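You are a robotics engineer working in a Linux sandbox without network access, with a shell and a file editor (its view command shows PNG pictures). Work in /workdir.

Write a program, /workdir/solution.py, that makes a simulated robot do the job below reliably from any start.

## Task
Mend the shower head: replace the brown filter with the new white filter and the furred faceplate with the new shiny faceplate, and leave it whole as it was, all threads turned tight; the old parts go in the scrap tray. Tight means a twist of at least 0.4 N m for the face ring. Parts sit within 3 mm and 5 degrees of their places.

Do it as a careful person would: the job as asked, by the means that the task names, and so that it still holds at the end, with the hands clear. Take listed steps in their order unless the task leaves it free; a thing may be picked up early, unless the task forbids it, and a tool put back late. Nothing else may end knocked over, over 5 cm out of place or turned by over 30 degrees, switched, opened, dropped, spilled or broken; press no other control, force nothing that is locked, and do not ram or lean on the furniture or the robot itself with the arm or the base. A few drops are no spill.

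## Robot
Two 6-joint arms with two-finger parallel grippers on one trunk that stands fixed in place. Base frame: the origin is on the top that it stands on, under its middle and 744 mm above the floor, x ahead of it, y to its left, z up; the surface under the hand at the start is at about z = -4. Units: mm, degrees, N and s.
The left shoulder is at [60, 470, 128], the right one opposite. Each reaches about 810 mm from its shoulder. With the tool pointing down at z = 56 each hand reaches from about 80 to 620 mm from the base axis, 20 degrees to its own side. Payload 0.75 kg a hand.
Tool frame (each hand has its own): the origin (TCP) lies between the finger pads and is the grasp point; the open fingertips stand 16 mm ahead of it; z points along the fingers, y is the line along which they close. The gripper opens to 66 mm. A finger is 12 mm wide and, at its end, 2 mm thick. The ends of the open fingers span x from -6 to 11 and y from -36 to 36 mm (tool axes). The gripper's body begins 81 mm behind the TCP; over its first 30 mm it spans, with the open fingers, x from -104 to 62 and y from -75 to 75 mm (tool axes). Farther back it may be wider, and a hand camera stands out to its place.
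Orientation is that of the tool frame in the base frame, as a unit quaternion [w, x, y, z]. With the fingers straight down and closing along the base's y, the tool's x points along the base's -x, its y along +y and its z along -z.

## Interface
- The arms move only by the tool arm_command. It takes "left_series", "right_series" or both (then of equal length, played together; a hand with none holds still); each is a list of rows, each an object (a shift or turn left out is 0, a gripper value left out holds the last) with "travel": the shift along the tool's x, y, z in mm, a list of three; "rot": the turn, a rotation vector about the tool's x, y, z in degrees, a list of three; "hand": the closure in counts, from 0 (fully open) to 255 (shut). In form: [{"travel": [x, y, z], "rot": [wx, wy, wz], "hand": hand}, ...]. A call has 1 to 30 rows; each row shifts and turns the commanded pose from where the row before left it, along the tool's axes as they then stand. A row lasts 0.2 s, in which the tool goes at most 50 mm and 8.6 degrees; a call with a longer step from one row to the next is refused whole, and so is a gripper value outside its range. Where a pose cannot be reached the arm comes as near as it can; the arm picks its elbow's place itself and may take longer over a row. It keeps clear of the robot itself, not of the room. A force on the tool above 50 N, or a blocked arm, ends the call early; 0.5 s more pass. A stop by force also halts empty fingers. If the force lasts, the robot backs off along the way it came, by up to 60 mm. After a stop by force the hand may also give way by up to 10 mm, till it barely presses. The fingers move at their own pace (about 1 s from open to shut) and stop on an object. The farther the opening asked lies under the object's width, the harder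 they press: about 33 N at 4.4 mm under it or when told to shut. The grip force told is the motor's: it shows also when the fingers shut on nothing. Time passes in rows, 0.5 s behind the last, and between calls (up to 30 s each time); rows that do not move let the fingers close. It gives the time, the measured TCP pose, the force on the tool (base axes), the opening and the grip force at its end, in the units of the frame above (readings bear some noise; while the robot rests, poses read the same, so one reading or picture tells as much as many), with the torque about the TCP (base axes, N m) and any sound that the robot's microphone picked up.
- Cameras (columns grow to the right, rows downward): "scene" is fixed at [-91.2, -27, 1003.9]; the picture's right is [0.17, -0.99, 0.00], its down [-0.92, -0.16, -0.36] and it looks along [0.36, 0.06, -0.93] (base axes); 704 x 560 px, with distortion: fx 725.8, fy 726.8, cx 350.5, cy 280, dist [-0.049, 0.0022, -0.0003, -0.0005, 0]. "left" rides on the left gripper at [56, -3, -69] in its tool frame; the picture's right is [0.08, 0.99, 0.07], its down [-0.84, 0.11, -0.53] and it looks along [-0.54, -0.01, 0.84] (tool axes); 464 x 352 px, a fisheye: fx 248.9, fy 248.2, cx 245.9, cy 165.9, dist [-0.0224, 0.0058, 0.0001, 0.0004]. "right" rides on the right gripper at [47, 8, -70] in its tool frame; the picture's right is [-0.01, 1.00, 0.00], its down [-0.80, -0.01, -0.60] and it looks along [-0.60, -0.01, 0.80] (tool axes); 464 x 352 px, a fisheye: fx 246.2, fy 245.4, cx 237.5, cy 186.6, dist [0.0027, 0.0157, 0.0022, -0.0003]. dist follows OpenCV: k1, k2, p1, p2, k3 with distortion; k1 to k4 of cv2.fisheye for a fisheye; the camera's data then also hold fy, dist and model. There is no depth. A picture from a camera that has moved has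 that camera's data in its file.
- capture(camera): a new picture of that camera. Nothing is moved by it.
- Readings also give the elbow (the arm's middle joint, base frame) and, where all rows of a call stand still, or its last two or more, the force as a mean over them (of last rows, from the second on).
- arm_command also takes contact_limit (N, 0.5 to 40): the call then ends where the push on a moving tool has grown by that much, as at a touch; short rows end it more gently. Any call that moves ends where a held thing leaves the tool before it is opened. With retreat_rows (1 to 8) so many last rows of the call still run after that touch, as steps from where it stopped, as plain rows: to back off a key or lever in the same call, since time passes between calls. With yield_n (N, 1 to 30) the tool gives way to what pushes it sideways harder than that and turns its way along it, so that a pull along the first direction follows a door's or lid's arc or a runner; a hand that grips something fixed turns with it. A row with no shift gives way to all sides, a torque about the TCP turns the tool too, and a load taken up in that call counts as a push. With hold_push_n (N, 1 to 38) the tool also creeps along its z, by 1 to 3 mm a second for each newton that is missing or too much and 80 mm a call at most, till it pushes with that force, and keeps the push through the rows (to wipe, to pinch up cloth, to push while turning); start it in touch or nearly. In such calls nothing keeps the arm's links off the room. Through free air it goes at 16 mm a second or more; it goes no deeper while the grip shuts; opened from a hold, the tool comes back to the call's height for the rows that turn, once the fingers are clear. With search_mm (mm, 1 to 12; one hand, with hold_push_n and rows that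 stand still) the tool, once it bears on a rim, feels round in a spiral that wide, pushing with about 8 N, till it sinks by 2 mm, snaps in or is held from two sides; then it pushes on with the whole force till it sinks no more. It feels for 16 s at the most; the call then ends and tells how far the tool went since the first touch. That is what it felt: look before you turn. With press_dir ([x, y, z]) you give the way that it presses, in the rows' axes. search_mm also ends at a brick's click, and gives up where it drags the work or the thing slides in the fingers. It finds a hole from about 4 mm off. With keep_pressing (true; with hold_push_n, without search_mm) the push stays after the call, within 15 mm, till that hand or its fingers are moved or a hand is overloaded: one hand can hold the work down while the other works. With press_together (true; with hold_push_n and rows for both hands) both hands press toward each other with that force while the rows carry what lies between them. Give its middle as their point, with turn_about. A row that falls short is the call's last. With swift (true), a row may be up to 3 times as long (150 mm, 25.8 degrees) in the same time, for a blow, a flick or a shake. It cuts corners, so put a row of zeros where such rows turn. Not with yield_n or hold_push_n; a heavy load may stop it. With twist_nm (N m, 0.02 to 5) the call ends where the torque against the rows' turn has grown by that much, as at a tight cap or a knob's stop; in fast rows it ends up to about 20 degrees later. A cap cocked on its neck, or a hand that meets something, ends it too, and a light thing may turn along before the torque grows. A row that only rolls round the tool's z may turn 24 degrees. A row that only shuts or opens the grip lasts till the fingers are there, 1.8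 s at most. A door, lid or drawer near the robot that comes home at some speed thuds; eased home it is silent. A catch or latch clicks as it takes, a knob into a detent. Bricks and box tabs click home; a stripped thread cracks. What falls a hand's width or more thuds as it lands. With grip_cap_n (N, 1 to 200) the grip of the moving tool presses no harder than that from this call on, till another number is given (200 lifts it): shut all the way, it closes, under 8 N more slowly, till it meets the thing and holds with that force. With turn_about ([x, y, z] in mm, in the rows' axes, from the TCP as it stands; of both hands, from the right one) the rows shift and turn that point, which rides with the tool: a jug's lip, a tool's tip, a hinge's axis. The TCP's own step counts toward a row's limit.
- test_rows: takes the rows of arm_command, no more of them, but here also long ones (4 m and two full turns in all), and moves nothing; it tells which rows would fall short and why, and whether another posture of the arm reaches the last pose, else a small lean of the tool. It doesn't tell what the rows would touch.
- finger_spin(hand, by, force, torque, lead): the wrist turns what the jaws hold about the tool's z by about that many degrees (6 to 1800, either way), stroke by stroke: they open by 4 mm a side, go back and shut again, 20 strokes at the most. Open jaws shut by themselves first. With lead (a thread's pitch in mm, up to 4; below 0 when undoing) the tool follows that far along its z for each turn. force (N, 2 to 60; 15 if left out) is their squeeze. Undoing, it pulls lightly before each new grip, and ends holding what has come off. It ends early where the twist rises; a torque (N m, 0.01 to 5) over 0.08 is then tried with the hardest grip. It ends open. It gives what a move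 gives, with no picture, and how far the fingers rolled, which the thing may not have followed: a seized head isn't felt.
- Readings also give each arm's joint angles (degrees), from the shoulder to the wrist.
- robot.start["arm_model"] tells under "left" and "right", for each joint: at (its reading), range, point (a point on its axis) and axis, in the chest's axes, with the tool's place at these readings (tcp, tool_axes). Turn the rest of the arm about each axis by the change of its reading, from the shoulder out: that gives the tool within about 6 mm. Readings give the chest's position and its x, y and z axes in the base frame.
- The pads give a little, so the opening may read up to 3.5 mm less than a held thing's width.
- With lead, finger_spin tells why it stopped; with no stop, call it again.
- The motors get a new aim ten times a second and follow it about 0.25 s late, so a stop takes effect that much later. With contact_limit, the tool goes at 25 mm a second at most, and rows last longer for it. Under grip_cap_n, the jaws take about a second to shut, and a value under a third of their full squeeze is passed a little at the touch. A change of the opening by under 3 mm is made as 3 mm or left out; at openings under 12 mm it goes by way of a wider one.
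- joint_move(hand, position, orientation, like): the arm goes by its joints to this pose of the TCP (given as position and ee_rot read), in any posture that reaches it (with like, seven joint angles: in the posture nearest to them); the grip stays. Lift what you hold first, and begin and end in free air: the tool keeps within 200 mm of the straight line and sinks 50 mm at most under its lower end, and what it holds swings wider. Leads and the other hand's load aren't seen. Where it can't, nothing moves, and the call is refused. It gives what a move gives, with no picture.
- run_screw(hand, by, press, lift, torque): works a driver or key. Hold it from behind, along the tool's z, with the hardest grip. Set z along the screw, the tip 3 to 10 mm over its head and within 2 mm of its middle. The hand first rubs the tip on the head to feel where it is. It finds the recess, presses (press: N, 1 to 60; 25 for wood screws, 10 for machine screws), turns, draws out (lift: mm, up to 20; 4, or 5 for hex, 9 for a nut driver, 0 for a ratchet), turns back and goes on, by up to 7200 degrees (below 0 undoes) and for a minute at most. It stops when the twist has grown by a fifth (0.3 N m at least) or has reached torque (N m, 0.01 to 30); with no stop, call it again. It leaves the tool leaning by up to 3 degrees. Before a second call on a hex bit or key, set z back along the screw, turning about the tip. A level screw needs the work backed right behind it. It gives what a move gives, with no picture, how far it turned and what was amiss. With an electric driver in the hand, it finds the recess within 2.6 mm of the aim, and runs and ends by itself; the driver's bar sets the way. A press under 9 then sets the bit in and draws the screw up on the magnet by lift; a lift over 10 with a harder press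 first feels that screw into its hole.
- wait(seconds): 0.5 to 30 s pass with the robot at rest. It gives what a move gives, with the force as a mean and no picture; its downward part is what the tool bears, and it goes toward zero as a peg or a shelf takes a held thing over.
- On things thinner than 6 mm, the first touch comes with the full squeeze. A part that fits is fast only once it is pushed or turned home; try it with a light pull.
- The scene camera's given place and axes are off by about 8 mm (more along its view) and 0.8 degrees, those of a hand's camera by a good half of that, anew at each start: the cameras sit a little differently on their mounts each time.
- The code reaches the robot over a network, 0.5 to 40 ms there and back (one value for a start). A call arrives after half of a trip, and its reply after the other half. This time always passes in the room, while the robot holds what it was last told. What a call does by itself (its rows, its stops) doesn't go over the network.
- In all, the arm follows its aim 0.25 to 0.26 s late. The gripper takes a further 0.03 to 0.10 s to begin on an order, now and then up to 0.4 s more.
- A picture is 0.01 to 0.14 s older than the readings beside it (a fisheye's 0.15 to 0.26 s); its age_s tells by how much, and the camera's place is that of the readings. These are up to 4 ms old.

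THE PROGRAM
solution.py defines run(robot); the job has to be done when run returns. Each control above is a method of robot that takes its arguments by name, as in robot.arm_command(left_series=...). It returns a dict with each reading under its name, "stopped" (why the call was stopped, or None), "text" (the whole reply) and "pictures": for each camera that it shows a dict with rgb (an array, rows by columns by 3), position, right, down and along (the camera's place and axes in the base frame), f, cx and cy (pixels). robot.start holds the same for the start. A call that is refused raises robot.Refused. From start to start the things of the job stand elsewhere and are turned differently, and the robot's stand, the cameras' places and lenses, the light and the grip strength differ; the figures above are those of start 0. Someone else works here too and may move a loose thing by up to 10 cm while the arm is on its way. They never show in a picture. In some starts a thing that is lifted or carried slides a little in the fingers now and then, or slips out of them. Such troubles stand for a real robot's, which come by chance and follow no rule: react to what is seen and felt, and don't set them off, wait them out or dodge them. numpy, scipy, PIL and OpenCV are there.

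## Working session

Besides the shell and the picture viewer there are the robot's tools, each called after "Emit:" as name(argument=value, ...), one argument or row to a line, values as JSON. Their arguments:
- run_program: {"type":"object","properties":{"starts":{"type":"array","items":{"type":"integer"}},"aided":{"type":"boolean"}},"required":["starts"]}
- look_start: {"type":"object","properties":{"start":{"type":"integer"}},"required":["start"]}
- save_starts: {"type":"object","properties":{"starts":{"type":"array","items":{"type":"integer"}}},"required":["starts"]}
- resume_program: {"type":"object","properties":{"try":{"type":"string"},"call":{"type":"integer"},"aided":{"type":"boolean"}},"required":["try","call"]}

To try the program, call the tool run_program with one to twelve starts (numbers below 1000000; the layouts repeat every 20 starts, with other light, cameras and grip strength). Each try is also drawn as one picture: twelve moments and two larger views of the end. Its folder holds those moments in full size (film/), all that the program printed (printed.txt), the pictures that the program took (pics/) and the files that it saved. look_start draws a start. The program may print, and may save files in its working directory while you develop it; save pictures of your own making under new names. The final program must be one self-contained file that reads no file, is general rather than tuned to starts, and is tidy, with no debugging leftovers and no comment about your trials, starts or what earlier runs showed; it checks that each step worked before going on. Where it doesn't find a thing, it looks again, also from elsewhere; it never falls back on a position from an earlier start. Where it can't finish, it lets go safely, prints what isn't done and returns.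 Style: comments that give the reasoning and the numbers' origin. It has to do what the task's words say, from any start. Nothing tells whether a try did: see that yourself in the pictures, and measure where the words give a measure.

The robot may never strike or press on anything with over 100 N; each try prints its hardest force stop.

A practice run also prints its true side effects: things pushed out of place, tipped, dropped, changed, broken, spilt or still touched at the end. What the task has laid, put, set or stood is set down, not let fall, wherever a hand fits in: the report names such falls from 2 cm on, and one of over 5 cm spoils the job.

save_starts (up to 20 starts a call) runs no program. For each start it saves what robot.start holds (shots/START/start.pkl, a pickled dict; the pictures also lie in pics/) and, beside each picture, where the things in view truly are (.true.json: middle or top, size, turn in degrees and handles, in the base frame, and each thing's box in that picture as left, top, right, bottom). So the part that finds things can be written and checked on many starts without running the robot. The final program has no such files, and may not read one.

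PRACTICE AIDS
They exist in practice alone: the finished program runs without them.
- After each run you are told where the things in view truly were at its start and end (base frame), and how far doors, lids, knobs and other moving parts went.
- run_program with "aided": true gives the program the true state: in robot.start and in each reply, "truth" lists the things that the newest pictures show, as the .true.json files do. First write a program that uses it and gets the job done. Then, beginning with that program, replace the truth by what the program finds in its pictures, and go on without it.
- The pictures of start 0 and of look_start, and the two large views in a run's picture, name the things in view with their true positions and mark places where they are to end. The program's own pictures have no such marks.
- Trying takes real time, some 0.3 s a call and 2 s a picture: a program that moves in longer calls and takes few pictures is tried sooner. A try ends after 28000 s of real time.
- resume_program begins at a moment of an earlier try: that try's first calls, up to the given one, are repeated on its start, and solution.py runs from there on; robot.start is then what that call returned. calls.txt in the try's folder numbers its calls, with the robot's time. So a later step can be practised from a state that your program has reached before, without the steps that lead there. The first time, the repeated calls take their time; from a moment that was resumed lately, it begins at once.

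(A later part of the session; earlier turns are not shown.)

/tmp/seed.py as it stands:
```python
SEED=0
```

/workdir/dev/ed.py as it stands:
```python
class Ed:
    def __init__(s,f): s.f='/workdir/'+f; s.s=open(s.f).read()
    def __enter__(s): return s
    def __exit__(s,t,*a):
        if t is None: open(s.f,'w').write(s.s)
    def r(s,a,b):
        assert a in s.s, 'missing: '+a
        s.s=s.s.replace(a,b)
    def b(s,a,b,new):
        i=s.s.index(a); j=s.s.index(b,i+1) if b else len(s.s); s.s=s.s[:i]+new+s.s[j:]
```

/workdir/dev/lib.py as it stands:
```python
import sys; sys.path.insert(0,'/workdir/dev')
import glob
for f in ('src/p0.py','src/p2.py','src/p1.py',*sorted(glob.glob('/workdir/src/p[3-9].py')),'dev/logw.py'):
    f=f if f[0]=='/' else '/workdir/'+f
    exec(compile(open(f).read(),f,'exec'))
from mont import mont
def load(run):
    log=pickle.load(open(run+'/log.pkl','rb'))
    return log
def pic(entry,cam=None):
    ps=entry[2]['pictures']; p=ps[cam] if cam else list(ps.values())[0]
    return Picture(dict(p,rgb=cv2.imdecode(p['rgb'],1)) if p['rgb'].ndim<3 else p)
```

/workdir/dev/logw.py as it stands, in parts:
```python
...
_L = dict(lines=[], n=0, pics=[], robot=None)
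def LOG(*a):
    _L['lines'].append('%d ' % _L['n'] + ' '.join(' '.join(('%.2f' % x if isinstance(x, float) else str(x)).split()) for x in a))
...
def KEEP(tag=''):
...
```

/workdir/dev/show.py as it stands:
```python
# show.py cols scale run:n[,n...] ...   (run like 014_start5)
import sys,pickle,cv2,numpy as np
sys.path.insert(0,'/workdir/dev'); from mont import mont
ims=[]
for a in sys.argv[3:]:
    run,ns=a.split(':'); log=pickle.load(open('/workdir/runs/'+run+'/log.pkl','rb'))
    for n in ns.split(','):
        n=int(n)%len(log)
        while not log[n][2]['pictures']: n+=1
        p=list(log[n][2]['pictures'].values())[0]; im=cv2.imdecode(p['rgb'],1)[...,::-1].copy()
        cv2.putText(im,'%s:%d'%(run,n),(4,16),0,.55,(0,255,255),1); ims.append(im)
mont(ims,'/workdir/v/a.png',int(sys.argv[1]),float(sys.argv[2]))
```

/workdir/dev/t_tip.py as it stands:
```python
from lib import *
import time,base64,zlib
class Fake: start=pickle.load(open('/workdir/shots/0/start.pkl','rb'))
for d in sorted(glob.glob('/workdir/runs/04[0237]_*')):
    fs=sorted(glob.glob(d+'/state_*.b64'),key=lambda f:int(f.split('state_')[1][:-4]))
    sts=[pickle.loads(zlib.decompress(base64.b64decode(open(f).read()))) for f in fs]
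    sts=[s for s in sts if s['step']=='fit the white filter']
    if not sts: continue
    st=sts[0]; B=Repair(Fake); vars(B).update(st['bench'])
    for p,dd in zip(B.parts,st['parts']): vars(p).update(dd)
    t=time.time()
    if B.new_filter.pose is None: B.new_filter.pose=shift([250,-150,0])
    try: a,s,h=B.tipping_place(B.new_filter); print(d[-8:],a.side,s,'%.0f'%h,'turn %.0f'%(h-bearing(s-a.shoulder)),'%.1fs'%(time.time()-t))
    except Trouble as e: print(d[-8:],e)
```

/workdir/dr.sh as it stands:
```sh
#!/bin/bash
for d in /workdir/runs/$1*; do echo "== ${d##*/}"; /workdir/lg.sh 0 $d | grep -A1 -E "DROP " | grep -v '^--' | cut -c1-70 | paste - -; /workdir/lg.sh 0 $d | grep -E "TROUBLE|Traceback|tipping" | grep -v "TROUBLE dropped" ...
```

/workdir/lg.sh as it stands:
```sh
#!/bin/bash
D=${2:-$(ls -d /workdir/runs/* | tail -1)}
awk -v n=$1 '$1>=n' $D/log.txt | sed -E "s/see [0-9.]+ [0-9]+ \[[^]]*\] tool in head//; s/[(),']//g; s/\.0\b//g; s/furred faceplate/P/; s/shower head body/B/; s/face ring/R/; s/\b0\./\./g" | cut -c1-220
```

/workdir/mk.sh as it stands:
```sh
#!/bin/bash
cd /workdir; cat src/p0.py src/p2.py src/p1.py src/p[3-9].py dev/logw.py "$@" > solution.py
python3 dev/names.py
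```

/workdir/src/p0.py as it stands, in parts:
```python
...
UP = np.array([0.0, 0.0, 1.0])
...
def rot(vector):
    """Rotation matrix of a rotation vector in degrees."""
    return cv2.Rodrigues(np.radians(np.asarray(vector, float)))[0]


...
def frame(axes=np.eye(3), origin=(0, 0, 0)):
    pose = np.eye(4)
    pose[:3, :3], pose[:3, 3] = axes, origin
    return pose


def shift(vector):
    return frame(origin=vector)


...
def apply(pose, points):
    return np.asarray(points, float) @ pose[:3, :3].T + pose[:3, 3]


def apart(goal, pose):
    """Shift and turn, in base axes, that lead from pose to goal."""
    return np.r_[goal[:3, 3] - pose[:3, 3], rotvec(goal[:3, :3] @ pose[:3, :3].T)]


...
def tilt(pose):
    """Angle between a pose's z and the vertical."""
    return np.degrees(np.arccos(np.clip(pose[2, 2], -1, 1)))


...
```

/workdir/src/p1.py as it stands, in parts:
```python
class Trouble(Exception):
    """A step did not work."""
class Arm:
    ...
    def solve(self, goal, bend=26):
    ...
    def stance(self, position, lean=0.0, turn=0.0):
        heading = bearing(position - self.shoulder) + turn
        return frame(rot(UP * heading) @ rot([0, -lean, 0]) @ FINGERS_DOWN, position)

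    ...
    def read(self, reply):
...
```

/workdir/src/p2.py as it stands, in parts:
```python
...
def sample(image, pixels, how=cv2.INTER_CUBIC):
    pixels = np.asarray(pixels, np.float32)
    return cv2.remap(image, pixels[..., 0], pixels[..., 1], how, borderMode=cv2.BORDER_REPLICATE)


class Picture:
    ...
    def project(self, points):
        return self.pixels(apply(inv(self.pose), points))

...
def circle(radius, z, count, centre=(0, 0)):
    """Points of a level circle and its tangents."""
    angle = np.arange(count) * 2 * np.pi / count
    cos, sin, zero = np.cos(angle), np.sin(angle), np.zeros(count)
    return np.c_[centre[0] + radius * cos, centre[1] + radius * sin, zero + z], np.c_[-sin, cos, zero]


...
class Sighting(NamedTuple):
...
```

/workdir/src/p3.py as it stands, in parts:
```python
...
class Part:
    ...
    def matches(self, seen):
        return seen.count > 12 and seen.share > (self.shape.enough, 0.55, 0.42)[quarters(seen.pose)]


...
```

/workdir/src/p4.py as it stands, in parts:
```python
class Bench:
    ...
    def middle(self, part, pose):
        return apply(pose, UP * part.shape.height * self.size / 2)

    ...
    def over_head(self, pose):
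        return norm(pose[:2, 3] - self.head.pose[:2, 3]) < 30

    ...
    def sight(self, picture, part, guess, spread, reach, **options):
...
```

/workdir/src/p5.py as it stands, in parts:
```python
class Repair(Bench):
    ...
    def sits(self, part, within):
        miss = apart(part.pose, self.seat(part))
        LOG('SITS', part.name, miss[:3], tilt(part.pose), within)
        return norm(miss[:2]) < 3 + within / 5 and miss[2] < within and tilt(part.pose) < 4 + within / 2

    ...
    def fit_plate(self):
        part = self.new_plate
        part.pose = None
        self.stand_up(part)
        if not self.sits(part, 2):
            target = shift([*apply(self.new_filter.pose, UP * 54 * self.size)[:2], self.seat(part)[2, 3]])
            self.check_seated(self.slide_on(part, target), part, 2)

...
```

View /workdir/v/a.png

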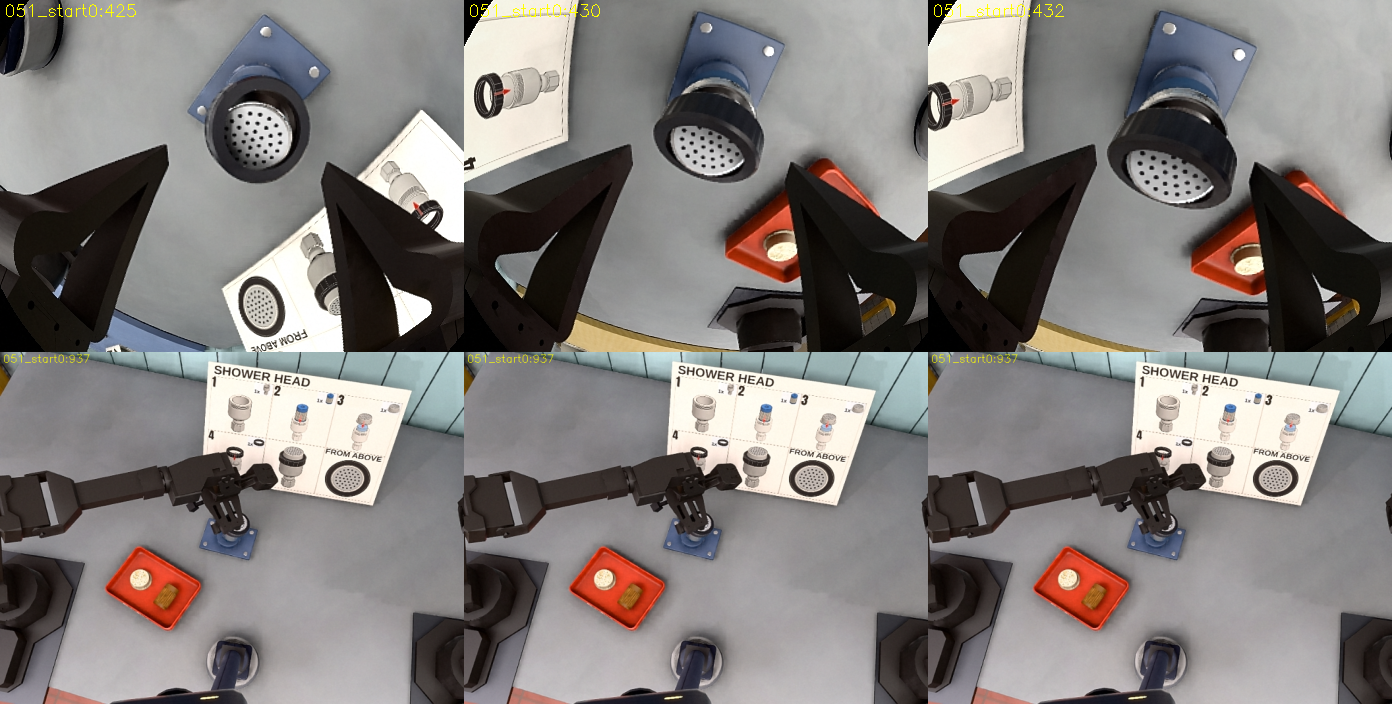

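```bash
cd /workdir && ./lg.sh 585 runs/051_start0 | grep -vE "truth|candidate|recognised.* 0 0$|closed|^[0-9]+ see|unseen" | head -70 | cut -c1-110; ./lg.sh 240 runs/051_start2 | grep -vE "^[0-9]+ see|truth .*shiny" | head -18 | cut -c1-200
```

```text
624 tight .14 [ . -.02 -.04 -.04 .01 -.05 -.03 -.03 -.04 -.03 -.04 -.05 -.03 -.01 -.02 -.02 -.03 -.07 -.04 -.0
636 screw .78 .12
646 ! arm_command 1448.40 {stopped: stopped in row 5 left hand: the torque grew by the amount asked; the comma
698 tight .14 [ . -.01 -.03 -.04 -.02 -.02 -.03 -.05 -.05 -.03 -.03 -.05 -.03 -.04 -.02 .01 -.01 -.03 -.04 -.0
712 screw .55 .08
724 ! arm_command 1593.80 {stopped: stopped in row 12 left hand: the torque grew by the amount asked; the comm
770 tight .13 [ . -.01 -. -.01 -.01 -.03 .01 -.06 -.02 -.04 -.05 -. -. -.02 -.02 -. -.01 .01 -.02 -.01 -.02 -.
775 SITS R [-.04 -4.85 11.21] 1.12 15
779 TROUBLE the R is not where it was
788 STEP screw the R tight
791 SITS R [ .66 -3.67 3.06] .44 15
808 screw 2.87 .14
824 screw 2.58 .09
839 screw 3.48 .13
856 screw 2.31 .17
870 screw 1.91 .12
884 screw 1.91 .21
899 screw 1.93 .12
913 screw 2.49 .14
932 screw 1.11 .13
936 ! arm_command 2176.60 {stopped: stopped in row 12 left hand: the force on the tool passed its limit at 63 
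936 TROUBLE stopped in row 12 left hand: the force on the tool passed its limit at 63 N the readings are from 
938 ! wait 2178.10 {stops so far: 1 the hardest at 63 N}
939 ! joint_move 2178.80 {stops so far: 1 the hardest at 63 N}
940 ! wait 2180.30 {stops so far: 1 the hardest at 63 N}
941 ! joint_move 2181.10 {stops so far: 1 the hardest at 63 N}
942 ! arm_command 2182.80 {stops so far: 1 the hardest at 63 N}
943 ! arm_command 2184.50 {stops so far: 1 the hardest at 63 N}
944 ! arm_command 2188.60 {stops so far: 1 the hardest at 63 N}
945 ! arm_command 2189.90 {stops so far: 1 the hardest at 63 N}
945 STEP screw the R tight
945 SITS R [ 3.06 -5.2 1.12] .00 15
945 plan R .00 left .00
946 ! arm_command 2194.50 {stops so far: 1 the hardest at 63 N}
948 ! arm_command 2196.00 {stops so far: 1 the hardest at 63 N}
950 ! arm_command 2198.30 {stops so far: 1 the hardest at 63 N}
952 ! arm_command 2199.60 {stops so far: 1 the hardest at 63 N}
953 ! arm_command 2201.60 {stops so far: 1 the hardest at 63 N}
954 ! arm_command 2202.70 {stops so far: 1 the hardest at 63 N}
955 ! arm_command 2203.80 {stops so far: 1 the hardest at 63 N}
956 ! arm_command 2206.90 {stops so far: 1 the hardest at 63 N}
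957 ! arm_command 2209.00 {stops so far: 1 the hardest at 63 N}
958 ! arm_command 2211.90 {stops so far: 1 the hardest at 63 N}
959 ! arm_command 2213.40 {stops so far: 1 the hardest at 63 N}
961 ! arm_command 2215.50 {stops so far: 1 the hardest at 63 N}
963 ! arm_command 2217.60 {stops so far: 1 the hardest at 63 N}
965 ! arm_command 2220.00 {stops so far: 1 the hardest at 63 N}
966 ! arm_command 2221.90 {stops so far: 1 the hardest at 63 N}
967 ! arm_command 2223.70 {stops so far: 1 the hardest at 63 N}
968 ! arm_command 2224.80 {stops so far: 1 the hardest at 63 N}
969 ! arm_command 2225.90 {stops so far: 1 the hardest at 63 N}
970 ! arm_command 2227.00 {stops so far: 1 the hardest at 63 N}
971 ! arm_command 2229.10 {stops so far: 1 the hardest at 63 N}
972 ! arm_command 2231.20 {stops so far: 1 the hardest at 63 N}
973 ! arm_command 2233.00 {stops so far: 1 the hardest at 63 N}
974 ! arm_command 2234.70 {stops so far: 1 the hardest at 63 N}
974 hooked [ .31 -.07 -5.06] [ .12 -.16 -.58]
975 ! arm_command 2236.40 {stops so far: 1 the hardest at 63 N}
976 ! arm_command 2237.90 {stops so far: 1 the hardest at 63 N}
977 ! arm_command 2242.00 {stops so far: 1 the hardest at 63 N}
978 ! arm_command 2246.20 {stops so far: 1 the hardest at 63 N}
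980 ! arm_command 2247.40 {stops so far: 1 the hardest at 63 N}
981 ! arm_command 2248.50 {stops so far: 1 the hardest at 63 N}
982 ! arm_command 2254.80 {stops so far: 1 the hardest at 63 N}
982 TROUBLE the fingers missed the R
984 ! wait 2256.30 {stops so far: 1 the hardest at 63 N}
985 ! joint_move 2257.10 {stops so far: 1 the hardest at 63 N}
986 ! wait 2258.60 {stops so far: 1 the hardest at 63 N}
987 ! joint_move 2259.30 {stops so far: 1 the hardest at 63 N}
988 ! arm_command 2260.80 {stops so far: 1 the hardest at 63 N}
240 recognised white filter [.12 .14 .34 .33 .92] 55 array[ 255. -287. 4.] 89
245 recognised white filter [.15 .12 .37 .35 .7 ] 42 array[ 257. -291. 5.] 89
245 recognised white filter [. . .19 .29 .9 ] 54 array[ 257. -291. 6.] 95
245 tipping place right [ 360. -360. -10.07] 20.18
245 plan white filter 5.62 right .00
256 closed white filter -.39
264 down white filter -2 [ .84 -.56 4.22] [.95 1.11 7.66]
278 truth [white filter [359 -367 9] -69 90]
280 closed white filter -.79
282 ! arm_command 575.60 {right hand out of reach approached as far as the arm can: "row 16 row 16: the arm cant take that pose from this posture; short by 1 mm and 3 degrees"}
282 TROUBLE the right arm fell short of its way
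292 down white filter -2 [.4 1.51 4.84] [-1.09 1.07 4.88]
298 STEP fit the white filter
301 unseen white filter .00
303 candidate white filter [100. -97.5 -10.07]
306 recognised white filter [.85 . . . . ] 50 array[100. -97. 16.] 0
306 SITS white filter [-121.69 -82.43 -51.51] .25 36
306 plan white filter .00 right .00
```

```bash
cd /workdir && grep -c "unseen face ring" runs/04[0237]*/log.txt | grep -v ":0"; python3 - <<'E'
import pickle
log=pickle.load(open('/workdir/runs/051_start2/log.pkl','rb'))
print(log[0][2]['arm_model']['right']['range'])
for n in (280,281,282): r=log[n][2]; print(r['right_joint angles'],r['right_position'],r['right_elbow'],len(log[n][1]['right_series']))
log=pickle.load(open('/workdir/runs/046_start114/log.pkl','rb'))
for n in (95,96,97): r=log[n][2]; print(r['right_joint angles'],r['right_position'],r['right_elbow'],len(log[n][1]['right_series']))
E
```

```text
runs/040_start104/log.txt:10
runs/042_start104/log.txt:2
[[-175.0, 175.0], [-104.0, 70.0], [0.0, 0.0], [2.0, 178.0], [-175.0, 175.0], [-105.0, 126.0], [-175.0, 175.0]]
[18.3, 33.8, 0.0, 92.6, 2.1, 94.1, -0.9] [369.0, -359.8, 14.7] [264.8, -402.0, 344.1] 6
[18.3, 31.2, 0.0, 92.3, 2.4, 97.5, -1.6] [367.0, -360.1, 37.6] [255.9, -405.2, 353.8] 8
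[17.6, -11.9, 0.0, 151.5, 17.0, 2.4, -16.3] [358.7, -372.9, 48.4] [56.1, -471.1, 434.0] 22
[83.4, -16.5, 0.0, 159.2, 6.6, -5.6, -11.9] [95.6, -182.4, 47.7] [57.1, -498.1, 433.0] 8
[83.2, -16.3, 0.0, 157.5, 27.0, -2.6, -32.8] [98.8, -180.6, 48.1] [56.9, -496.8, 432.9] 19
[83.2, -16.3, 0.0, 157.5, 28.6, -2.6, -33.8] [99.0, -180.7, 48.1] [56.9, -496.8, 432.9] 28
```

```bash
cd /workdir/dev && python3 - <<'E'
from lib import *
class Fake: start=pickle.load(open('/workdir/shots/0/start.pkl','rb'))
a=Arm(Fake,'right')
for turn in (0,30,60):
  for d in range(280,560,40):
    p=a.shoulder*[1,1,0]+[d*.7,d*.714,0]; o=[]
    for lean in (-43,52):
        for z in (20,55):
            q=a.solve(a.stance(p+UP*z,lean,turn)); o.append(None if q is None else q[2:5].round().astype(int).tolist())
    print(turn,d,*o)
E
../lg.sh 0 ../runs/042_start104 | grep -B2 -A2 "unseen R" | cut -c1-100
```

```text
0 280 [104, 0, 91] [103, 0, 97] [168, 0, -36] [166, 0, -20]
0 320 [93, 0, 96] [92, 0, 101] [160, 0, -33] [159, 0, -20]
0 360 [81, 0, 102] [79, 0, 107] [152, 0, -30] [151, 0, -19]
0 400 [66, 0, 109] [65, 0, 114] [144, 0, -26] [143, 0, -17]
0 440 None None [136, 0, -22] [135, 0, -15]
0 480 None None [127, 0, -18] [126, 0, -11]
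0 520 None None [118, 0, -14] [117, 0, -8]
30 280 [107, -14, 88] [106, -14, 93] [160, -75, -44] [158, -88, -42]
30 320 [97, -14, 93] [96, -14, 98] [153, -72, -42] [151, -84, -39]
30 360 [85, -15, 98] [84, -15, 102] [145, -72, -39] [144, -83, -37]
30 400 [72, -16, 104] [70, -16, 108] [137, -73, -37] [136, -83, -35]
30 440 [54, -17, 112] [53, -17, 116] [129, -76, -35] [128, -86, -34]
30 480 None None [120, -81, -33] [119, 90, 32]
30 520 None None [111, -87, -32] [110, 84, 32]
60 280 [116, -27, 79] [115, -27, 84] [144, 68, 58] [143, 63, 62]
60 320 [107, -28, 82] [105, -28, 87] [137, 69, 57] [136, 65, 60]
60 360 [97, -29, 86] [95, -29, 90] [129, 70, 57] [128, 66, 59]
60 400 [85, -29, 90] [84, -29, 94] [121, 69, 57] [120, 66, 59]
60 440 [72, -30, 95] [70, -30, 99] [112, 68, 57] [111, 65, 59]
60 480 [55, -31, 102] [53, -32, 106] [102, 67, 57] [102, 64, 60]
60 520 None None [92, 64, 58] [91, 62, 61]
320 plan R .00 left .00
322 see R .74 88 [ .55 .41 .58 .02 -. -. ]
324 unseen R .00
324 TROUBLE the R is not where it was
325 truth [white filter [348 49 69] -121 0 shiny faceplate [347 50 91] 121 0 R [115 148 -1] -71 0 P 
333 STEP screw the R tight
335 unseen R .07
337 candidate R [127.5 150. -8.13]
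339 see R .69 85 [-5.16 -3. 3.04 .43 -.29 -. ]
```

```bash
cd /workdir && python3 - <<'E'
import sys; sys.path.insert(0,'dev')
from ed import Ed
with Ed('dev/logw.py') as e:
    e.r("'pictures', 'taken')","'pictures', 'taken', 'stops so far')")
with Ed('src/p4.py') as e:
    e.b("    def see_on_head","    def spots",'''    def best_of(self, picture, part, guesses):
        best, shares = Sighting(None, 0.38, 0), []
        for guess, spread, doubt in guesses:
            if best.share < 0.75:
                seen = self.sight(picture, part, guess, spread, 20 if spread[0] > 5 else 13)
                shares.append((doubt, round(seen.share, 2)))
                if part.matches(seen) and seen.count > 25 and seen.share - doubt > best.share:
                    best = seen._replace(share=seen.share - doubt)
                    KEEP(part.name)
        LOG('  recognised', part.name, np.array(list(dict(sorted(shares)).values())), best.count, best.count and (self.middle(part, best.pose).round(), round(tilt(best.pose))))
        return best

    def see_on_head(self, picture, part):
        seat, top = self.seat(part), shift(UP * part.overlap * self.size) @ self.seat(part)
        guesses = [(shift(UP * z) @ seat, (3, 3, 4, 2, 2, 0.1), 0) for z in (0, 8, 16, 28, 40)]
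        guesses += [(shift(UP * z) @ top @ frame(rot(axis)), (5, 5, 5, 10, 10, 0.1), 0.1) for axis in circle(20, 0, 6)[0] for z in (-5, -15)]
        pose = self.best_of(picture, part, guesses).pose
        if pose is None or isinstance(part.shape, Perforated):
            return pose
        face = picture.project(apply(pose, circle(part.diameter / 2 - 4, part.shape.height, 24)[0] * self.size))
        tint = np.median(sample(picture.tones[part.tone], face[None]))
        LOG('  tint', part.name, float(tint))
        return pose if tint > 0.3 else None

''')
    e.b("        best, shares = Sighting(None, 0.38, 0), []\n        for guess, spread, doubt in guesses:\n            if best.share < 0.75:\n                seen = self.sight(picture, part, guess, spread, 20)\n","    def look_at","        return self.best_of(picture, part, guesses)\n\n")
with Ed('src/p5.py') as e:
    e.r("for turn in (0, 30, -30, 60, -60):","for turn in (80, -80, 55, -55, 110, -110):")
    e.r("if tilt(part.pose) < 10 or self.over_head(part.pose):","if tilt(part.pose) < 10:")
    e.r("""            if seen is not None:
                ring.pose = shift(seen[:3, 3])
""","""            if seen is None:
                ring.pose = None
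                raise Trouble("the face ring does not sit square")
            ring.pose = shift(seen[:3, 3])
""")
    e.r("""        if not self.sits(ring, 15):
            self.hook""","""        if not self.sits(ring, 15):
            self.fit_plate()
            self.hook""")
E
cat > dev/t_oh.py <<'E'
import lib
from lib import *
import time,base64,zlib
# see_on_head offline: every part against pictures in which the program looked at the head
for d in sorted(sum((glob.glob('/workdir/runs/'+a) for a in sys.argv[2:]),[])):
    log=load(d); fits=pickle.load(open(d+'/fits.pkl','rb')); L=open(d+'/log.txt').read().split('\n')
    class Fake: start=log[0][2]
    sts={int(f.split('state_')[1][:-4]):f for f in glob.glob(d+'/state_*.b64')}
    ns=[int(x) for x in sys.argv[1].split(',')] if sys.argv[1]!='-' else [int(l.split()[0])-1 for l in L if ' SITS ' in l]
    out=[]
    for n in ns:
        f=[x for x in fits if x[0]==n and x[1]!='stand']
        if not f: continue
        st=pickle.loads(zlib.decompress(base64.b64decode(open(sts[max(k for k in sts if k<=n)]).read())))
        B=Repair(Fake); vars(B).update(st['bench'])
        for p,dd in zip(B.parts,st['parts']): vars(p).update(dd)
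        p=pic(log[n]); p.pose=f[0][2]; p.blind=cv2.imdecode(f[0][3],0)
        part=[q for q in B.parts if q.name in f[0][1]][0]; part.pose=None; lib._L['lines']=[]
        pose=B.see_on_head(p,part); ls=lib._L['lines']
        out.append('%s %s %s %s'%(part.name[:2],ls[0].split(part.name)[1].split('(')[0].strip(),ls[-1].split()[-1] if 'tint' in ls[-1] else '', 'None' if pose is None else 'z%.1f t%.0f'%(apart(pose,B.seat(part))[2],tilt(pose))))
    print(d[-8:],' | '.join(out))
E
cd dev; python3 t_tip.py | awk '{print $2,$(NF-1),$NF}' | sort | uniq -c | sort -rn | head; python3 t_oh.py 425,445,791 051_start0; python3 t_oh.py 158,175,187 051_start4; python3 t_oh.py - '04[237]*'
```

```text
     21 right 80 0.1s
      2 right -80 0.4s
      1 right 80 1.7s
      1 right -55 1.3s
      1 right -55 1.2s
1_start0 fa [0.65 0.76] 84 1.00 z15.0 t30 | fa [0.64 0.78] 86 1.00 z15.2 t29 | fa [0.47 0.69] 75 1.00 z14.2 t31
1_start4 fu [0.57 1. ] 0 0  None | fu [0.59 1. ] 0 0  None | fu [0.57 1. ] 0 0  None
start101 wh [1.] 41 1.00 z2.1 t0 | wh [1.] 41 1.00 z0.2 t0 | sh [1.] 74  z-1.3 t1 | sh [1.] 74  z-1.3 t1 | fa [0.84] 47 1.00 z0.0 t1 | fa [0.84] 47 1.00 z0.0 t1
start102 wh [0.9] 37 1.00 z2.4 t1 | wh [0.9] 37 1.00 z-0.1 t1 | sh [1.] 74  z0.1 t0 | sh [1.] 74  z0.1 t0 | fa [0.91] 48 1.00 z0.8 t1 | fa [0.91] 48 1.00 z0.8 t1
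start104 wh [0.98] 40 1.00 z-0.5 t1 | wh [0.8] 33 1.00 z0.3 t1 | sh [1.] 74  z-0.6 t0 | sh [1.] 74  z-0.6 t0 | fa [0.75] 40 1.00 z-0.3 t1 | fa [0.75] 40 1.00 z-0.3 t1
start105 wh [0.98] 40 1.00 z-0.4 t0 | wh [0.98] 40 1.00 z-0.1 t0 | sh [1.] 74  z-0.6 t1 | sh [1.] 74  z-0.6 t1 | fa [0.9] 44 1.00 z-0.1 t1 | fa [0.9] 44 1.00 z-0.1 t1
start112 wh [0.9] 37 1.00 z1.5 t0 | wh [0.8] 33 1.00 z-0.2 t1 | sh [1.] 74  z-0.0 t0 | sh [1.] 74  z-0.0 t0 | fa [0.76] 42 0.88 z-0.2 t1 | fa [0.76] 42 0.88 z-0.2 t1
start113 wh [0.95] 39 1.00 z-0.1 t0 | wh [0.95] 39 1.00 z-1.1 t0 | sh [1.] 74  z-0.3 t1 | sh [1.] 74  z-0.3 t1 | fa [0.88] 45 1.00 z-0.2 t1 | fa [0.88] 45 1.00 z-0.2 t1
start114 wh [0.9] 37 1.00 z-0.3 t1 | wh [0.9] 37 1.00 z-0.3 t1 | sh [1.] 74  z-0.2 t1 | sh [1.] 74  z-0.2 t1 | fa [0.87] 52 1.00 z0.0 t1 | fa [0.87] 52 1.00 z0.0 t1
start115 
start116 wh [0.95] 39 1.00 z-0.1 t1 | wh [0.85] 35 1.00 z-0.8 t0 | sh [1.] 74  z-0.1 t1 | sh [1.] 74  z-0.1 t1 | fa [0.9] 47 1.00 z0.0 t1 | fa [0.9] 47 1.00 z0.0 t1
start117 wh [1.] 41 1.00 z-0.1 t0 | wh [0.98] 40 1.00 z-0.0 t0 | sh [1.] 74  z-0.2 t1 | sh [1.] 74  z-0.2 t1 | fa [0.9] 43 1.00 z-0.2 t1 | fa [0.9] 43 1.00 z-0.2 t1
start118 wh [0.95] 39 1.00 z2.4 t1 | wh [0.85] 35 1.00 z0.3 t1 | sh [1.] 74  z-0.6 t1 | sh [1.] 74  z-0.6 t1 | fa [0.82] 54 0.88 z0.3 t2 | fa [0.82] 54 0.88 z0.3 t2
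start119 wh [0.95] 39 1.00 z0.7 t0 | wh [0.98] 40 1.00 z-0.7 t1 | sh [1.] 74  z0.0 t0 | sh [1.] 74  z0.0 t0 | fa [0.86] 44 1.00 z0.1 t1 | fa [0.86] 44 1.00 z0.1 t1
start114 wh [1.] 41 1.00 z-0.6 t0 | wh [0.78] 32 1.00 z-0.1 t1 | sh [1.] 74  z-0.1 t1 | sh [1.] 74  z-0.1 t1 | fa [0.86] 42 1.00 z-0.1 t1 | fa [0.86] 42 1.00 z-0.1 t1
start115 wh [1.] 41 1.00 z0.1 t0 | wh [0.98] 40 1.00 z0.2 t0 | sh [1.] 74  z-0.1 t1 | sh [1.] 74  z-0.1 t1 | fa [0.7 0.68] 39 1.00 z-0.1 t1 | fa [0.7 0.68] 39 1.00 z-0.1 t1
start116 wh [0.98] 40 1.00 z0.2 t0 | wh [0.85] 35 1.00 z-0.4 t1 | sh [1.] 74  z-0.2 t0 | sh [1.] 74  z-0.2 t0 | fa [0.89] 42 1.00 z-0.4 t1 | fa [0.89] 42 1.00 z-0.4 t1
_start12 wh [0.98] 40 1.00 z-0.4 t1 | wh [0.83] 34 1.00 z0.3 t1 | sh [1.] 74  z-0.4 t1 | sh [1.] 74  z-0.4 t1 | fa [0.82] 41 1.00 z-0.5 t1 | fa [0.82] 41 1.00 z-0.5 t1
7_start3 wh [1.] 41 1.00 z0.5 t1 | wh [1.] 41 1.00 z0.2 t1 | sh [1.] 74  z-0.6 t1 | sh [1.] 74  z-0.6 t1 | fa [0.89] 42 1.00 z-0.4 t1 | fa [0.89] 42 1.00 z-0.4 t1
```

```bash
cd /workdir && ./mk.sh /tmp/seed.py dev/e14.py
```

```text
undefined STATE restore
undefined START Fake
```

Emit:
run_program(
  starts=[0,4,5,6,7,8],
  aided=true,
)

```text
start 0: the program ran to its end; ended at 1208 s after 571 calls; force stops 0; side effects: sh filter old was dropped, not set down; picture: runs/052_start0/film.png
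truly, at the start (base frame, mm): white filter middle [301.0, -115.0, 22.0], turned -47.0 degrees; shiny faceplate middle [103.0, -8.0, 6.0], turned 15.0 degrees; face ring middle [278.0, 55.0, 85.0], turned -96.0 degrees; furred faceplate middle [278.0, 55.0, 96.0], turned -96.0 degrees; scrap top [134.0, 196.0, 0.0], turned -113.0 degrees; leaflet middle [515.0, -61.0, 124.0], turned -92.0 degrees; shower head body middle [278.0, 55.0, 45.0], turned -96.0 degrees; scrap tray middle [134.0, 196.0, 10.0], turned -113.0 degrees
truly, at the end (base frame, mm): shiny faceplate middle [278.0, 55.0, 96.0], turned -18.0 degrees; face ring middle [278.0, 55.0, 85.0], turned 87.0 degrees; brown filter middle [165.0, 193.0, 17.0], turned -51.0 degrees; furred faceplate middle [147.0, 229.0, 10.0], turned -143.0 degrees; scrap top [134.0, 196.0, 0.0], turned -113.0 degrees; scrap tray middle [134.0, 196.0, 10.0], turned -113.0 degrees; shower head body middle [278.0, 55.0, 45.0], turned -99.0 degrees; leaflet middle [515.0, -61.0, 124.0], turned -92.0 degrees
Could not scrap the brown filter: dropped
Could not fit the shiny faceplate: dropped
Could not screw the face ring tight: the face ring is not where it was
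Could not screw the face ring tight: dropped
The shower head is mended.

start 4: the program ran to its end; ended at 1439 s after 756 calls; force stops 0; side effects: none; picture: runs/052_start4/film.png
truly, at the start (base frame, mm): white filter middle [326.0, -212.0, 17.0], turned -136.0 degrees; shiny faceplate middle [241.0, 31.0, 1.0], turned 150.0 degrees; face ring middle [348.0, 50.0, 80.0], turned -87.0 degrees; furred faceplate middle [348.0, 50.0, 91.0], turned -87.0 degrees; scrap top [228.0, 256.0, -4.0], turned -70.0 degrees; shower head body middle [348.0, 50.0, 40.0], turned -87.0 degrees; scrap tray middle [228.0, 256.0, 6.0], turned -70.0 degrees; leaflet middle [583.0, 70.0, 134.0], turned -88.0 degrees
truly, at the end (base frame, mm): shiny faceplate middle [347.0, 49.0, 91.0], turned -156.0 degrees; face ring middle [346.0, 48.0, 92.0], turned 123.0 degrees; brown filter middle [243.0, 222.0, 22.0], turned -52.0 degrees; furred faceplate middle [218.0, 289.0, 5.0], turned -28.0 degrees; scrap top [227.0, 260.0, -4.0], turned -68.0 degrees; scrap tray middle [227.0, 260.0, 6.0], turned -68.0 degrees; shower head body middle [348.0, 50.0, 40.0], turned -84.0 degrees
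Could not scrap the furred faceplate: dropped
Could not fit the shiny faceplate: dropped
Could not screw the face ring tight: dropped
Could not screw the face ring tight: the face ring did not get tight on its seat
Could not screw the face ring tight: the face ring is not in the hand as it was
Could not screw the face ring tight: the face ring is not in the hand as it was
Could not screw the face ring tight: the face ring is not in the hand as it was
Not done: screw the face ring tight; take the hands away

start 5: the program ran to its end; ended at 1348 s after 665 calls; force stops 0; side effects: none; picture: runs/052_start5/film.png
truly, at the start (base frame, mm): white filter middle [258.0, -190.0, 25.0], turned -99.0 degrees; shiny faceplate middle [118.0, -45.0, 7.0], turned 39.0 degrees; face ring middle [217.0, -36.0, 93.0], turned -85.0 degrees; furred faceplate middle [217.0, -36.0, 104.0], turned -85.0 degrees; scrap top [190.0, 259.0, 1.0], turned -128.0 degrees; leaflet middle [472.0, 68.0, 137.0], turned -74.0 degrees; shower head body middle [217.0, -36.0, 49.0], turned -85.0 degrees; scrap tray middle [190.0, 259.0, 11.0], turned -128.0 degrees
truly, at the end (base frame, mm): white filter middle [217.0, -36.0, 80.0], turned 77.0 degrees; shiny faceplate middle [218.0, -35.0, 104.0], turned 169.0 degrees; face ring middle [217.0, -36.0, 93.0], turned -13.0 degrees; brown filter middle [170.0, 227.0, 29.0], turned -78.0 degrees; furred faceplate middle [215.0, 279.0, 11.0], turned -141.0 degrees; scrap tray middle [192.0, 254.0, 11.0], turned -128.0 degrees; leaflet middle [472.0, 68.0, 137.0], turned -74.0 degrees; shower head body middle [217.0, -36.0, 49.0], turned -88.0 degrees
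Could not fit the white filter: dropped
Could not fit the shiny faceplate: dropped
Could not screw the face ring tight: dropped
The shower head is mended.

start 6: the program ran to its end; ended at 1169 s after 563 calls; force stops 0; side effects: none; picture: runs/052_start6/film.png
truly, at the start (base frame, mm): white filter middle [187.0, -263.0, 19.0], turned 57.0 degrees; shiny faceplate middle [190.0, 55.0, 2.0], turned 179.0 degrees; face ring middle [310.0, 56.0, 81.0], turned -98.0 degrees; furred faceplate middle [310.0, 56.0, 91.0], turned -98.0 degrees; scrap top [270.0, 304.0, -3.0], turned -97.0 degrees; leaflet middle [476.0, -71.0, 128.0], turned -91.0 degrees; shower head body middle [310.0, 56.0, 41.0], turned -98.0 degrees; scrap tray middle [270.0, 304.0, 6.0], turned -97.0 degrees
truly, at the end (base frame, mm): shiny faceplate middle [310.0, 56.0, 91.0], turned -165.0 degrees; face ring middle [310.0, 56.0, 81.0], turned 90.0 degrees; brown filter middle [265.0, 268.0, 23.0], turned -62.0 degrees; furred faceplate middle [276.0, 340.0, 6.0], turned -130.0 degrees; scrap top [270.0, 304.0, -3.0], turned -97.0 degrees; scrap tray middle [270.0, 304.0, 6.0], turned -97.0 degrees; shower head body middle [310.0, 56.0, 41.0], turned -101.0 degrees; leaflet middle [476.0, -71.0, 128.0], turned -91.0 degrees
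Could not take the face ring off: dropped
Could not fit the shiny faceplate: dropped
Could not screw the face ring tight: dropped
Could not screw the face ring tight: the face ring has left the fingers
The shower head is mended.

start 7: the program ran to its end; ended at 1237 s after 599 calls; force stops 0; side effects: none; picture: runs/052_start7/film.png
truly, at the start (base frame, mm): white filter middle [170.0, -283.0, 22.0], turned -7.0 degrees; shiny faceplate middle [125.0, -9.0, 6.0], turned 65.0 degrees; face ring middle [222.0, -30.0, 85.0], turned -96.0 degrees; furred faceplate middle [222.0, -30.0, 96.0], turned -96.0 degrees; scrap top [139.0, 192.0, 1.0], turned -115.0 degrees; leaflet middle [425.0, -73.0, 134.0], turned -86.0 degrees; shower head body middle [222.0, -30.0, 45.0], turned -96.0 degrees; scrap tray middle [139.0, 192.0, 11.0], turned -115.0 degrees
truly, at the end (base frame, mm): white filter middle [222.0, -30.0, 73.0], turned 18.0 degrees; shiny faceplate middle [222.0, -31.0, 96.0], turned 109.0 degrees; face ring middle [222.0, -30.0, 85.0], turned 98.0 degrees; brown filter middle [128.0, 160.0, 17.0], turned -114.0 degrees; furred faceplate middle [159.0, 221.0, 10.0], turned -137.0 degrees; scrap top [142.0, 189.0, 1.0], turned -113.0 degrees; scrap tray middle [142.0, 189.0, 11.0], turned -113.0 degrees; leaflet middle [425.0, -73.0, 134.0], turned -86.0 degrees; shower head body middle [222.0, -30.0, 45.0], turned -99.0 degrees
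Could not take the face ring off: dropped
Could not scrap the brown filter: dropped
Could not fit the white filter: the white filter is not where it was
Could not fit the shiny faceplate: dropped
The shower head is mended.

start 8: the program ran to its end; ended at 617 s after 301 calls; force stops 0; side effects: sh filter old was dropped, not set down; picture: runs/052_start8/film.png
truly, at the start (base frame, mm): white filter middle [96.0, 6.0, 22.0], turned -99.0 degrees; shiny faceplate middle [108.0, -262.0, 5.0], turned 129.0 degrees; face ring middle [241.0, -11.0, 88.0], turned -103.0 degrees; furred faceplate middle [241.0, -11.0, 100.0], turned -103.0 degrees; scrap top [269.0, 243.0, -2.0], turned -136.0 degrees; leaflet middle [496.0, -155.0, 120.0], turned -93.0 degrees; shower head body middle [241.0, -11.0, 46.0], turned -103.0 degrees; scrap tray middle [269.0, 243.0, 8.0], turned -136.0 degrees
truly, at the end (base frame, mm): white filter middle [345.0, 106.0, 22.0], turned -169.0 degrees; shiny faceplate middle [108.0, -262.0, 5.0], turned 129.0 degrees; face ring middle [180.0, -142.0, 3.0], turned -32.0 degrees; brown filter middle [105.0, 54.0, 11.0], turned -150.0 degrees; furred faceplate middle [295.0, 268.0, 8.0], turned -10.0 degrees; scrap top [269.0, 244.0, -2.0], turned -136.0 degrees; scrap tray middle [269.0, 244.0, 8.0], turned -136.0 degrees; leaflet middle [496.0, -155.0, 120.0], turned -93.0 degrees; shower head body middle [241.0, -10.0, 46.0], turned -100.0 degrees
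Could not scrap the furred faceplate: dropped
Could not scrap the brown filter: the brown filter has left the fingers
Could not scrap the brown filter: dropped
Could not scrap the brown filter: no hand can carry the brown filter to its place
Could not scrap the brown filter: no hand can carry the brown filter to its place
Could not scrap the brown filter: no hand can carry the brown filter to its place
Not done: scrap the brown filter; fit the white filter; fit the shiny faceplate; screw the face ring tight; take the hands away
```

```bash
cd /workdir && ./dr.sh 052
```

```text
== 052_start0
209 DROP brown filter [121.63 160.67 191.97]	210 truth [brown filter [165 193 17] -51 90]
321 DROP shiny faceplate [108.77 -9.33 22.4 ]	322 truth [shiny faceplate [104 -7 6] 15 0]
414 DROP R2 [282.75 59.83 154.33]	415 truth [R [277 57 99] -93 14]
379 TROUBLE the R is not where it was
426 tipping place left [380. 260. -2.58] 46.71
== 052_start4
137 DROP P [331.32 82.88 166.33]	138 truth [P [340 152 1] -38 180]
337 DROP shiny faceplate [343.8 47.34 134.81]	338 truth [shiny faceplate [349 49 91] 117 0]
364 DROP R2 [141.53 78.31 135.41]	365 truth [R [143 83 -1] -76 0]
613 TROUBLE the R did not get tight on its seat
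645 TROUBLE the R is not in the hand as it was
694 TROUBLE the R is not in the hand as it was
745 TROUBLE the R is not in the hand as it was
== 052_start5
248 DROP white filter [ 254.71 -187.56 197.89]	249 truth [white filter [312 -214 14] -114 90]
417 DROP shiny faceplate [145.39 -41.75 158.14]	418 truth [shiny faceplate [122 -36 7] 60 0]
492 DROP R2 [211.85 -34.88 146.89]	493 truth [R [217 -36 107] -90 11]
270 tipping place right [ 300. -280. -3.65] 118.41
505 tipping place right [ 240. -240. -3.65] 131.99
== 052_start6
97 DROP R [311.23 54.67 105.23]	98 truth [R [310 56 86] 138 0]
337 DROP shiny faceplate [190.58 54.34 80.61]	338 truth [shiny faceplate [163 24 2] 179 0]
405 DROP R2 [140.3 158.7 53.3]	406 truth [R [148 163 1] -158 0]
505 TROUBLE the R has left the fingers
== 052_start7
111 DROP R [224.28 -29.22 108.24]	112 truth [R [222 -30 91] 99 0]
248 DROP brown filter [127.54 162.75 186.81]	249 truth [brown filter [153 142 17] -142 90]
419 DROP shiny faceplate [129.2 -12.47 65.36]	420 truth [shiny faceplate [127 -9 6] 63 0]
319 TROUBLE the white filter is not where it was
== 052_start8
150 DROP P [295.34 267.47 144.07]	151 truth [P [294 268 8] -10 0]
269 DROP white filter [340.36 102.78 102.65]	270 truth [white filter [345 106 22] -169 0]
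226 TROUBLE the brown filter has left the fingers
279 TROUBLE no hand can carry the brown filter to its place
286 TROUBLE no hand can carry the brown filter to its place
293 TROUBLE no hand can carry the brown filter to its place
```

```bash
cd /workdir; ./lg.sh 364 runs/052_start4 | grep -vE "truth|candidate|recognised.* 0 0$|closed|^[0-9]+ see|tint" | head -60 | cut -c1-120
```

```text
364 ! arm_command 703.80 {heard: thud}
364 DROP R2 [141.53 78.31 135.41]
365 TROUBLE dropped
374 STEP screw the R tight
382 recognised R [.54 .45 .57 .45] 69 array[150. 113. 2.] 0
382 recognised R [.54 .44 .68 .45] 69 array[150. 113. 2.] 0
386 recognised R [.57 .47 .67 .46] 73 array[150. 114. 1.] 0
386 recognised R [.57 .47 .67 .46] 73 array[150. 114. 1.] 0
386 SITS R [-195.3 67.02 -80.22] .12 15
390 recognised shiny faceplate [1.] 74 array[346. 46. 92.] 0
390 SITS shiny faceplate [ 1.22 -1.16 -.3 ] .41 2
390 plan R 1.33 left .00
418 hooked [ .37 .06 -4.93] [ 1.4 -1.24 -.51]
435 ! arm_command 841.90 {stopped: stopped in row 10 left hand: the torque grew by the amount asked; the commanded pose 
481 tight .15 [ . -. -. . -.01 -.03 -.07 -.12 -.08 -.05 -.05 -.05 -.08 -.07 -.06 -.07 -.05 -.06 -.07 -.04 -.08 -.03 -.09
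549 tight .15 [ . .01 -.05 .01 -.02 -.07 -.08 -.02 -.07 -.06 -.07 -.07 -.04 -.06 -.13 -.02 -.07 -.09 -.08 -.08 -.07 -.06
553 recognised R [.87] 77 array[345. 47. 94.] 3
554 SITS R [ .18 .32 12.37] 2.98 15
554 SITS R [ .18 .32 12.37] 2.98 2.50
568 undo False 13.87 -.09
580 undo False 12.41 -.05
598 undo False 12.40 -.10
600 trial [-.07 -.38 7.72] 1.00 [-1.7 .19 .04]
609 down R -2 [-.86 -.06 4.09] [ .14 -2.16 6.04]
613 TROUBLE the R did not get tight on its seat
622 STEP screw the R tight
622 SITS R [-126.87 -25.63 -79.27] .07 15
625 recognised shiny faceplate [1.] 74 array[344. 45. 92.] 1
625 SITS shiny faceplate [-.7 -1.29 -.22] 1.20 2
625 plan R .00 left .00
645 unseen R .30
645 TROUBLE the R is not in the hand as it was
656 down R 4 [ .13 .28 -1.89] [-.66 -.33 5.43]
662 STEP screw the R tight
670 recognised R [.56 .44 .58 .46] 72 array[220. 21. 2.] 0
670 recognised R [.56 .44 .58 .46] 72 array[220. 21. 2.] 0
674 recognised R [.58 .46 .67 .47] 74 array[220. 21. 2.] 0
674 recognised R [.58 .46 .66 .46] 74 array[220. 21. 2.] 0
674 SITS R [-124.46 -26.18 -79.69] .14 15
678 recognised shiny faceplate [1.] 74 array[344. 45. 92.] 1
678 SITS shiny faceplate [-.71 -1.3 -.48] 1.31 2
678 plan R .00 left .00
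694 unseen R .31
694 TROUBLE the R is not in the hand as it was
705 down R 4 [-.04 -2.41 .85] [ .35 -3.4 8.17]
711 STEP screw the R tight
719 recognised R [.58 .47 .55 .46] 75 array[220. 19. 2.] 0
719 recognised R [.58 .47 .64 .47] 75 array[220. 19. 2.] 0
723 recognised R [.57 .45 .67 .46] 74 array[220. 19. 2.] 0
723 recognised R [.57 .45 .67 .46] 74 array[220. 19. 2.] 0
723 SITS R [-124.56 -27.87 -79.73] .06 15
727 recognised shiny faceplate [1.] 74 array[344. 45. 92.] 1
727 SITS shiny faceplate [-.69 -1.31 -.38] 1.30 2
727 plan R .00 left .00
745 unseen R .30
745 TROUBLE the R is not in the hand as it was
755 END
```

```bash
cd /workdir && ./lg.sh 208 runs/052_start8 | grep -vE "candidate|recognised.* 0 0$|^[0-9]+ see|tint|truth" | head -34 | cut -c1-150; echo; ./lg.sh 490 runs/052_start6 | head -9 | cut -c1-150; echo; ./lg.sh 372 runs/052_start0 | head -9 | cut -c1-150
```

```text
216 closed brown filter -1.63
217 pull 8 [ .28 -.39 3.02] -7.31 [ 1.49 .21 -.95]
218 pull 16 [ .35 -.51 7.8 ] -7.55 [ 1.48 .21 -.96]
219 pull 24 [ .51 -.33 12.68] -8.22 [ 1.48 .21 -.96]
220 pull 32 [-.01 .34 20.48] -7.88 [ 1.48 .21 -.96]
221 pull 40 [-.04 .91 26.97] -7.54 [ 1.48 .21 -.96]
222 pull 48 [ .21 .67 34.07] -7.34 [ 1.48 .21 -.96]
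226 ! arm_command 474.20 {stopped: stopped in row 7 left hand: the held thing left the tool; the commanded pose is now the measured one heard: thud st
226 TROUBLE the brown filter has left the fingers
238 STEP scrap the brown filter
246 recognised brown filter [.45 .48 .63 .77] 48 array[104. 51. 8.] 90
246 recognised brown filter [.46 .48 .54 .77] 48 array[104. 51. 8.] 89
250 recognised brown filter [.31 .28 .55 .95] 55 array[105. 53. 10.] 90
250 SITS brown filter [-122.08 39.77 -38.55] 89.91 40
250 plan white filter 9.79 left .00
250 plan white filter 9.79 left .00
263 closed white filter -1.33
269 DROP white filter [340.36 102.78 102.65]
270 TROUBLE dropped
279 STEP scrap the brown filter
279 SITS brown filter [-122.08 39.77 -38.55] 89.91 40
279 TROUBLE no hand can carry the brown filter to its place
286 STEP scrap the brown filter
286 SITS brown filter [-122.08 39.77 -38.55] 89.91 40
286 TROUBLE no hand can carry the brown filter to its place
293 STEP scrap the brown filter
293 SITS brown filter [-122.08 39.77 -38.55] 89.91 40
293 TROUBLE no hand can carry the brown filter to its place
300 END

490 screw .74 .17
496 see R .89 40 [-.49 -.17 .01 .57 .17 . ]
500 closed R .29
505 ! arm_command 1070.30 {stopped: stopped in row 27 left hand: the held thing left the tool; the commanded pose is now the measured one stopped in r
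505 TROUBLE the R has left the fingers
506 truth [white filter [306 60 71] 63 5 shiny faceplate [305 61 93] -161 5 R [306 61 83] 99 5 P [276 340 6] -130 0 leaflet [476 -71 128] -91 0 B [308
516 STEP screw the R tight
519 recognised R [.85] 45 array[311. 55. 80.] 1
519 tint R 1.00

372 truth [shiny faceplate [277 55 96] -12 0 B [278 55 45] -95 0]
372 SITS shiny faceplate [-.94 -.33 -.73] .37 2
372 STEP screw the R tight
372 SITS R [ 20.31 143.55 -81.83] .25 15
375 recognised shiny faceplate [1.] 74 array[279. 56. 97.] 0
375 SITS shiny faceplate [-.98 -.42 -.86] .33 2
375 plan R .00 left .00
377 see R .75 92 [-.41 .53 .63 .04 .03 . ]
379 unseen R .04
```

```bash
cd /workdir && ./lg.sh 386 runs/052_start4 | grep -o "R \[[0-9 -]*\] [0-9-]* [0-9]*" | head -3; python3 dev/show.py 3 1 052_start4:382,386,553 052_start8:214,224 052_start6:496; cat dev/calls.py; python3 dev/calls.py 052_start6 left 496 506
```

```text
R [348 50 92] 34 180
R [221 25 -1] 106 180
R [347 49 125] 120 173
import sys,pickle,numpy as np
np.set_printoptions(precision=1,suppress=True)
run,side,a,b=sys.argv[1:5]; log=pickle.load(open('/workdir/runs/'+run+'/log.pkl','rb'))
for n in range(int(a),int(b)+1):
    name,kw,r=log[n]
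    if name=='capture':
        print(n,'cap',kw['camera'],*['%s %s t%s'%(t['name'][:6],np.array(t['centre']).astype(int),t['tilt']) for t in r.get('truth') or [] if 'centre' in t and any(m in t['name'] for m in sys.argv[5:])])
    else: print(n,len(kw.get(side+'_series',[])),np.array(r[side+'_position']),np.array(r.get(side+'_mean force',r[side+'_wrist_force'])),r[side+'_grip_width'])
496 cap left
497 3 [310.5  55.8  97.3] [ 1.  -2.3 -0.4] 65.9
498 3 [309.6  56.8  97.3] [-0.1  0.2 -1.5] 65.9
499 9 [309.4  57.2  97.5] [ 0.4 -1.  -0.2] 55.1
500 8 [309.4  57.2  97.5] [ 1.4 -2.6  1. ] 54.5
501 5 [309.4  57.1  97.5] [-1.4  1.2  4.8] 54.5
502 28 [310.3  58.   97. ] [-1.4  1.3  4.7] 54.5
503 27 [311.4  57.   96.8] [-0.7  0.7  4.7] 54.5
504 27 [310.6  55.4  96.3] [-2.6  1.8  1.3] 54.5
505 27 [331.   45.8 103. ] [ 16.8 -21.1   4.6] 0.0
506 cap scene
```

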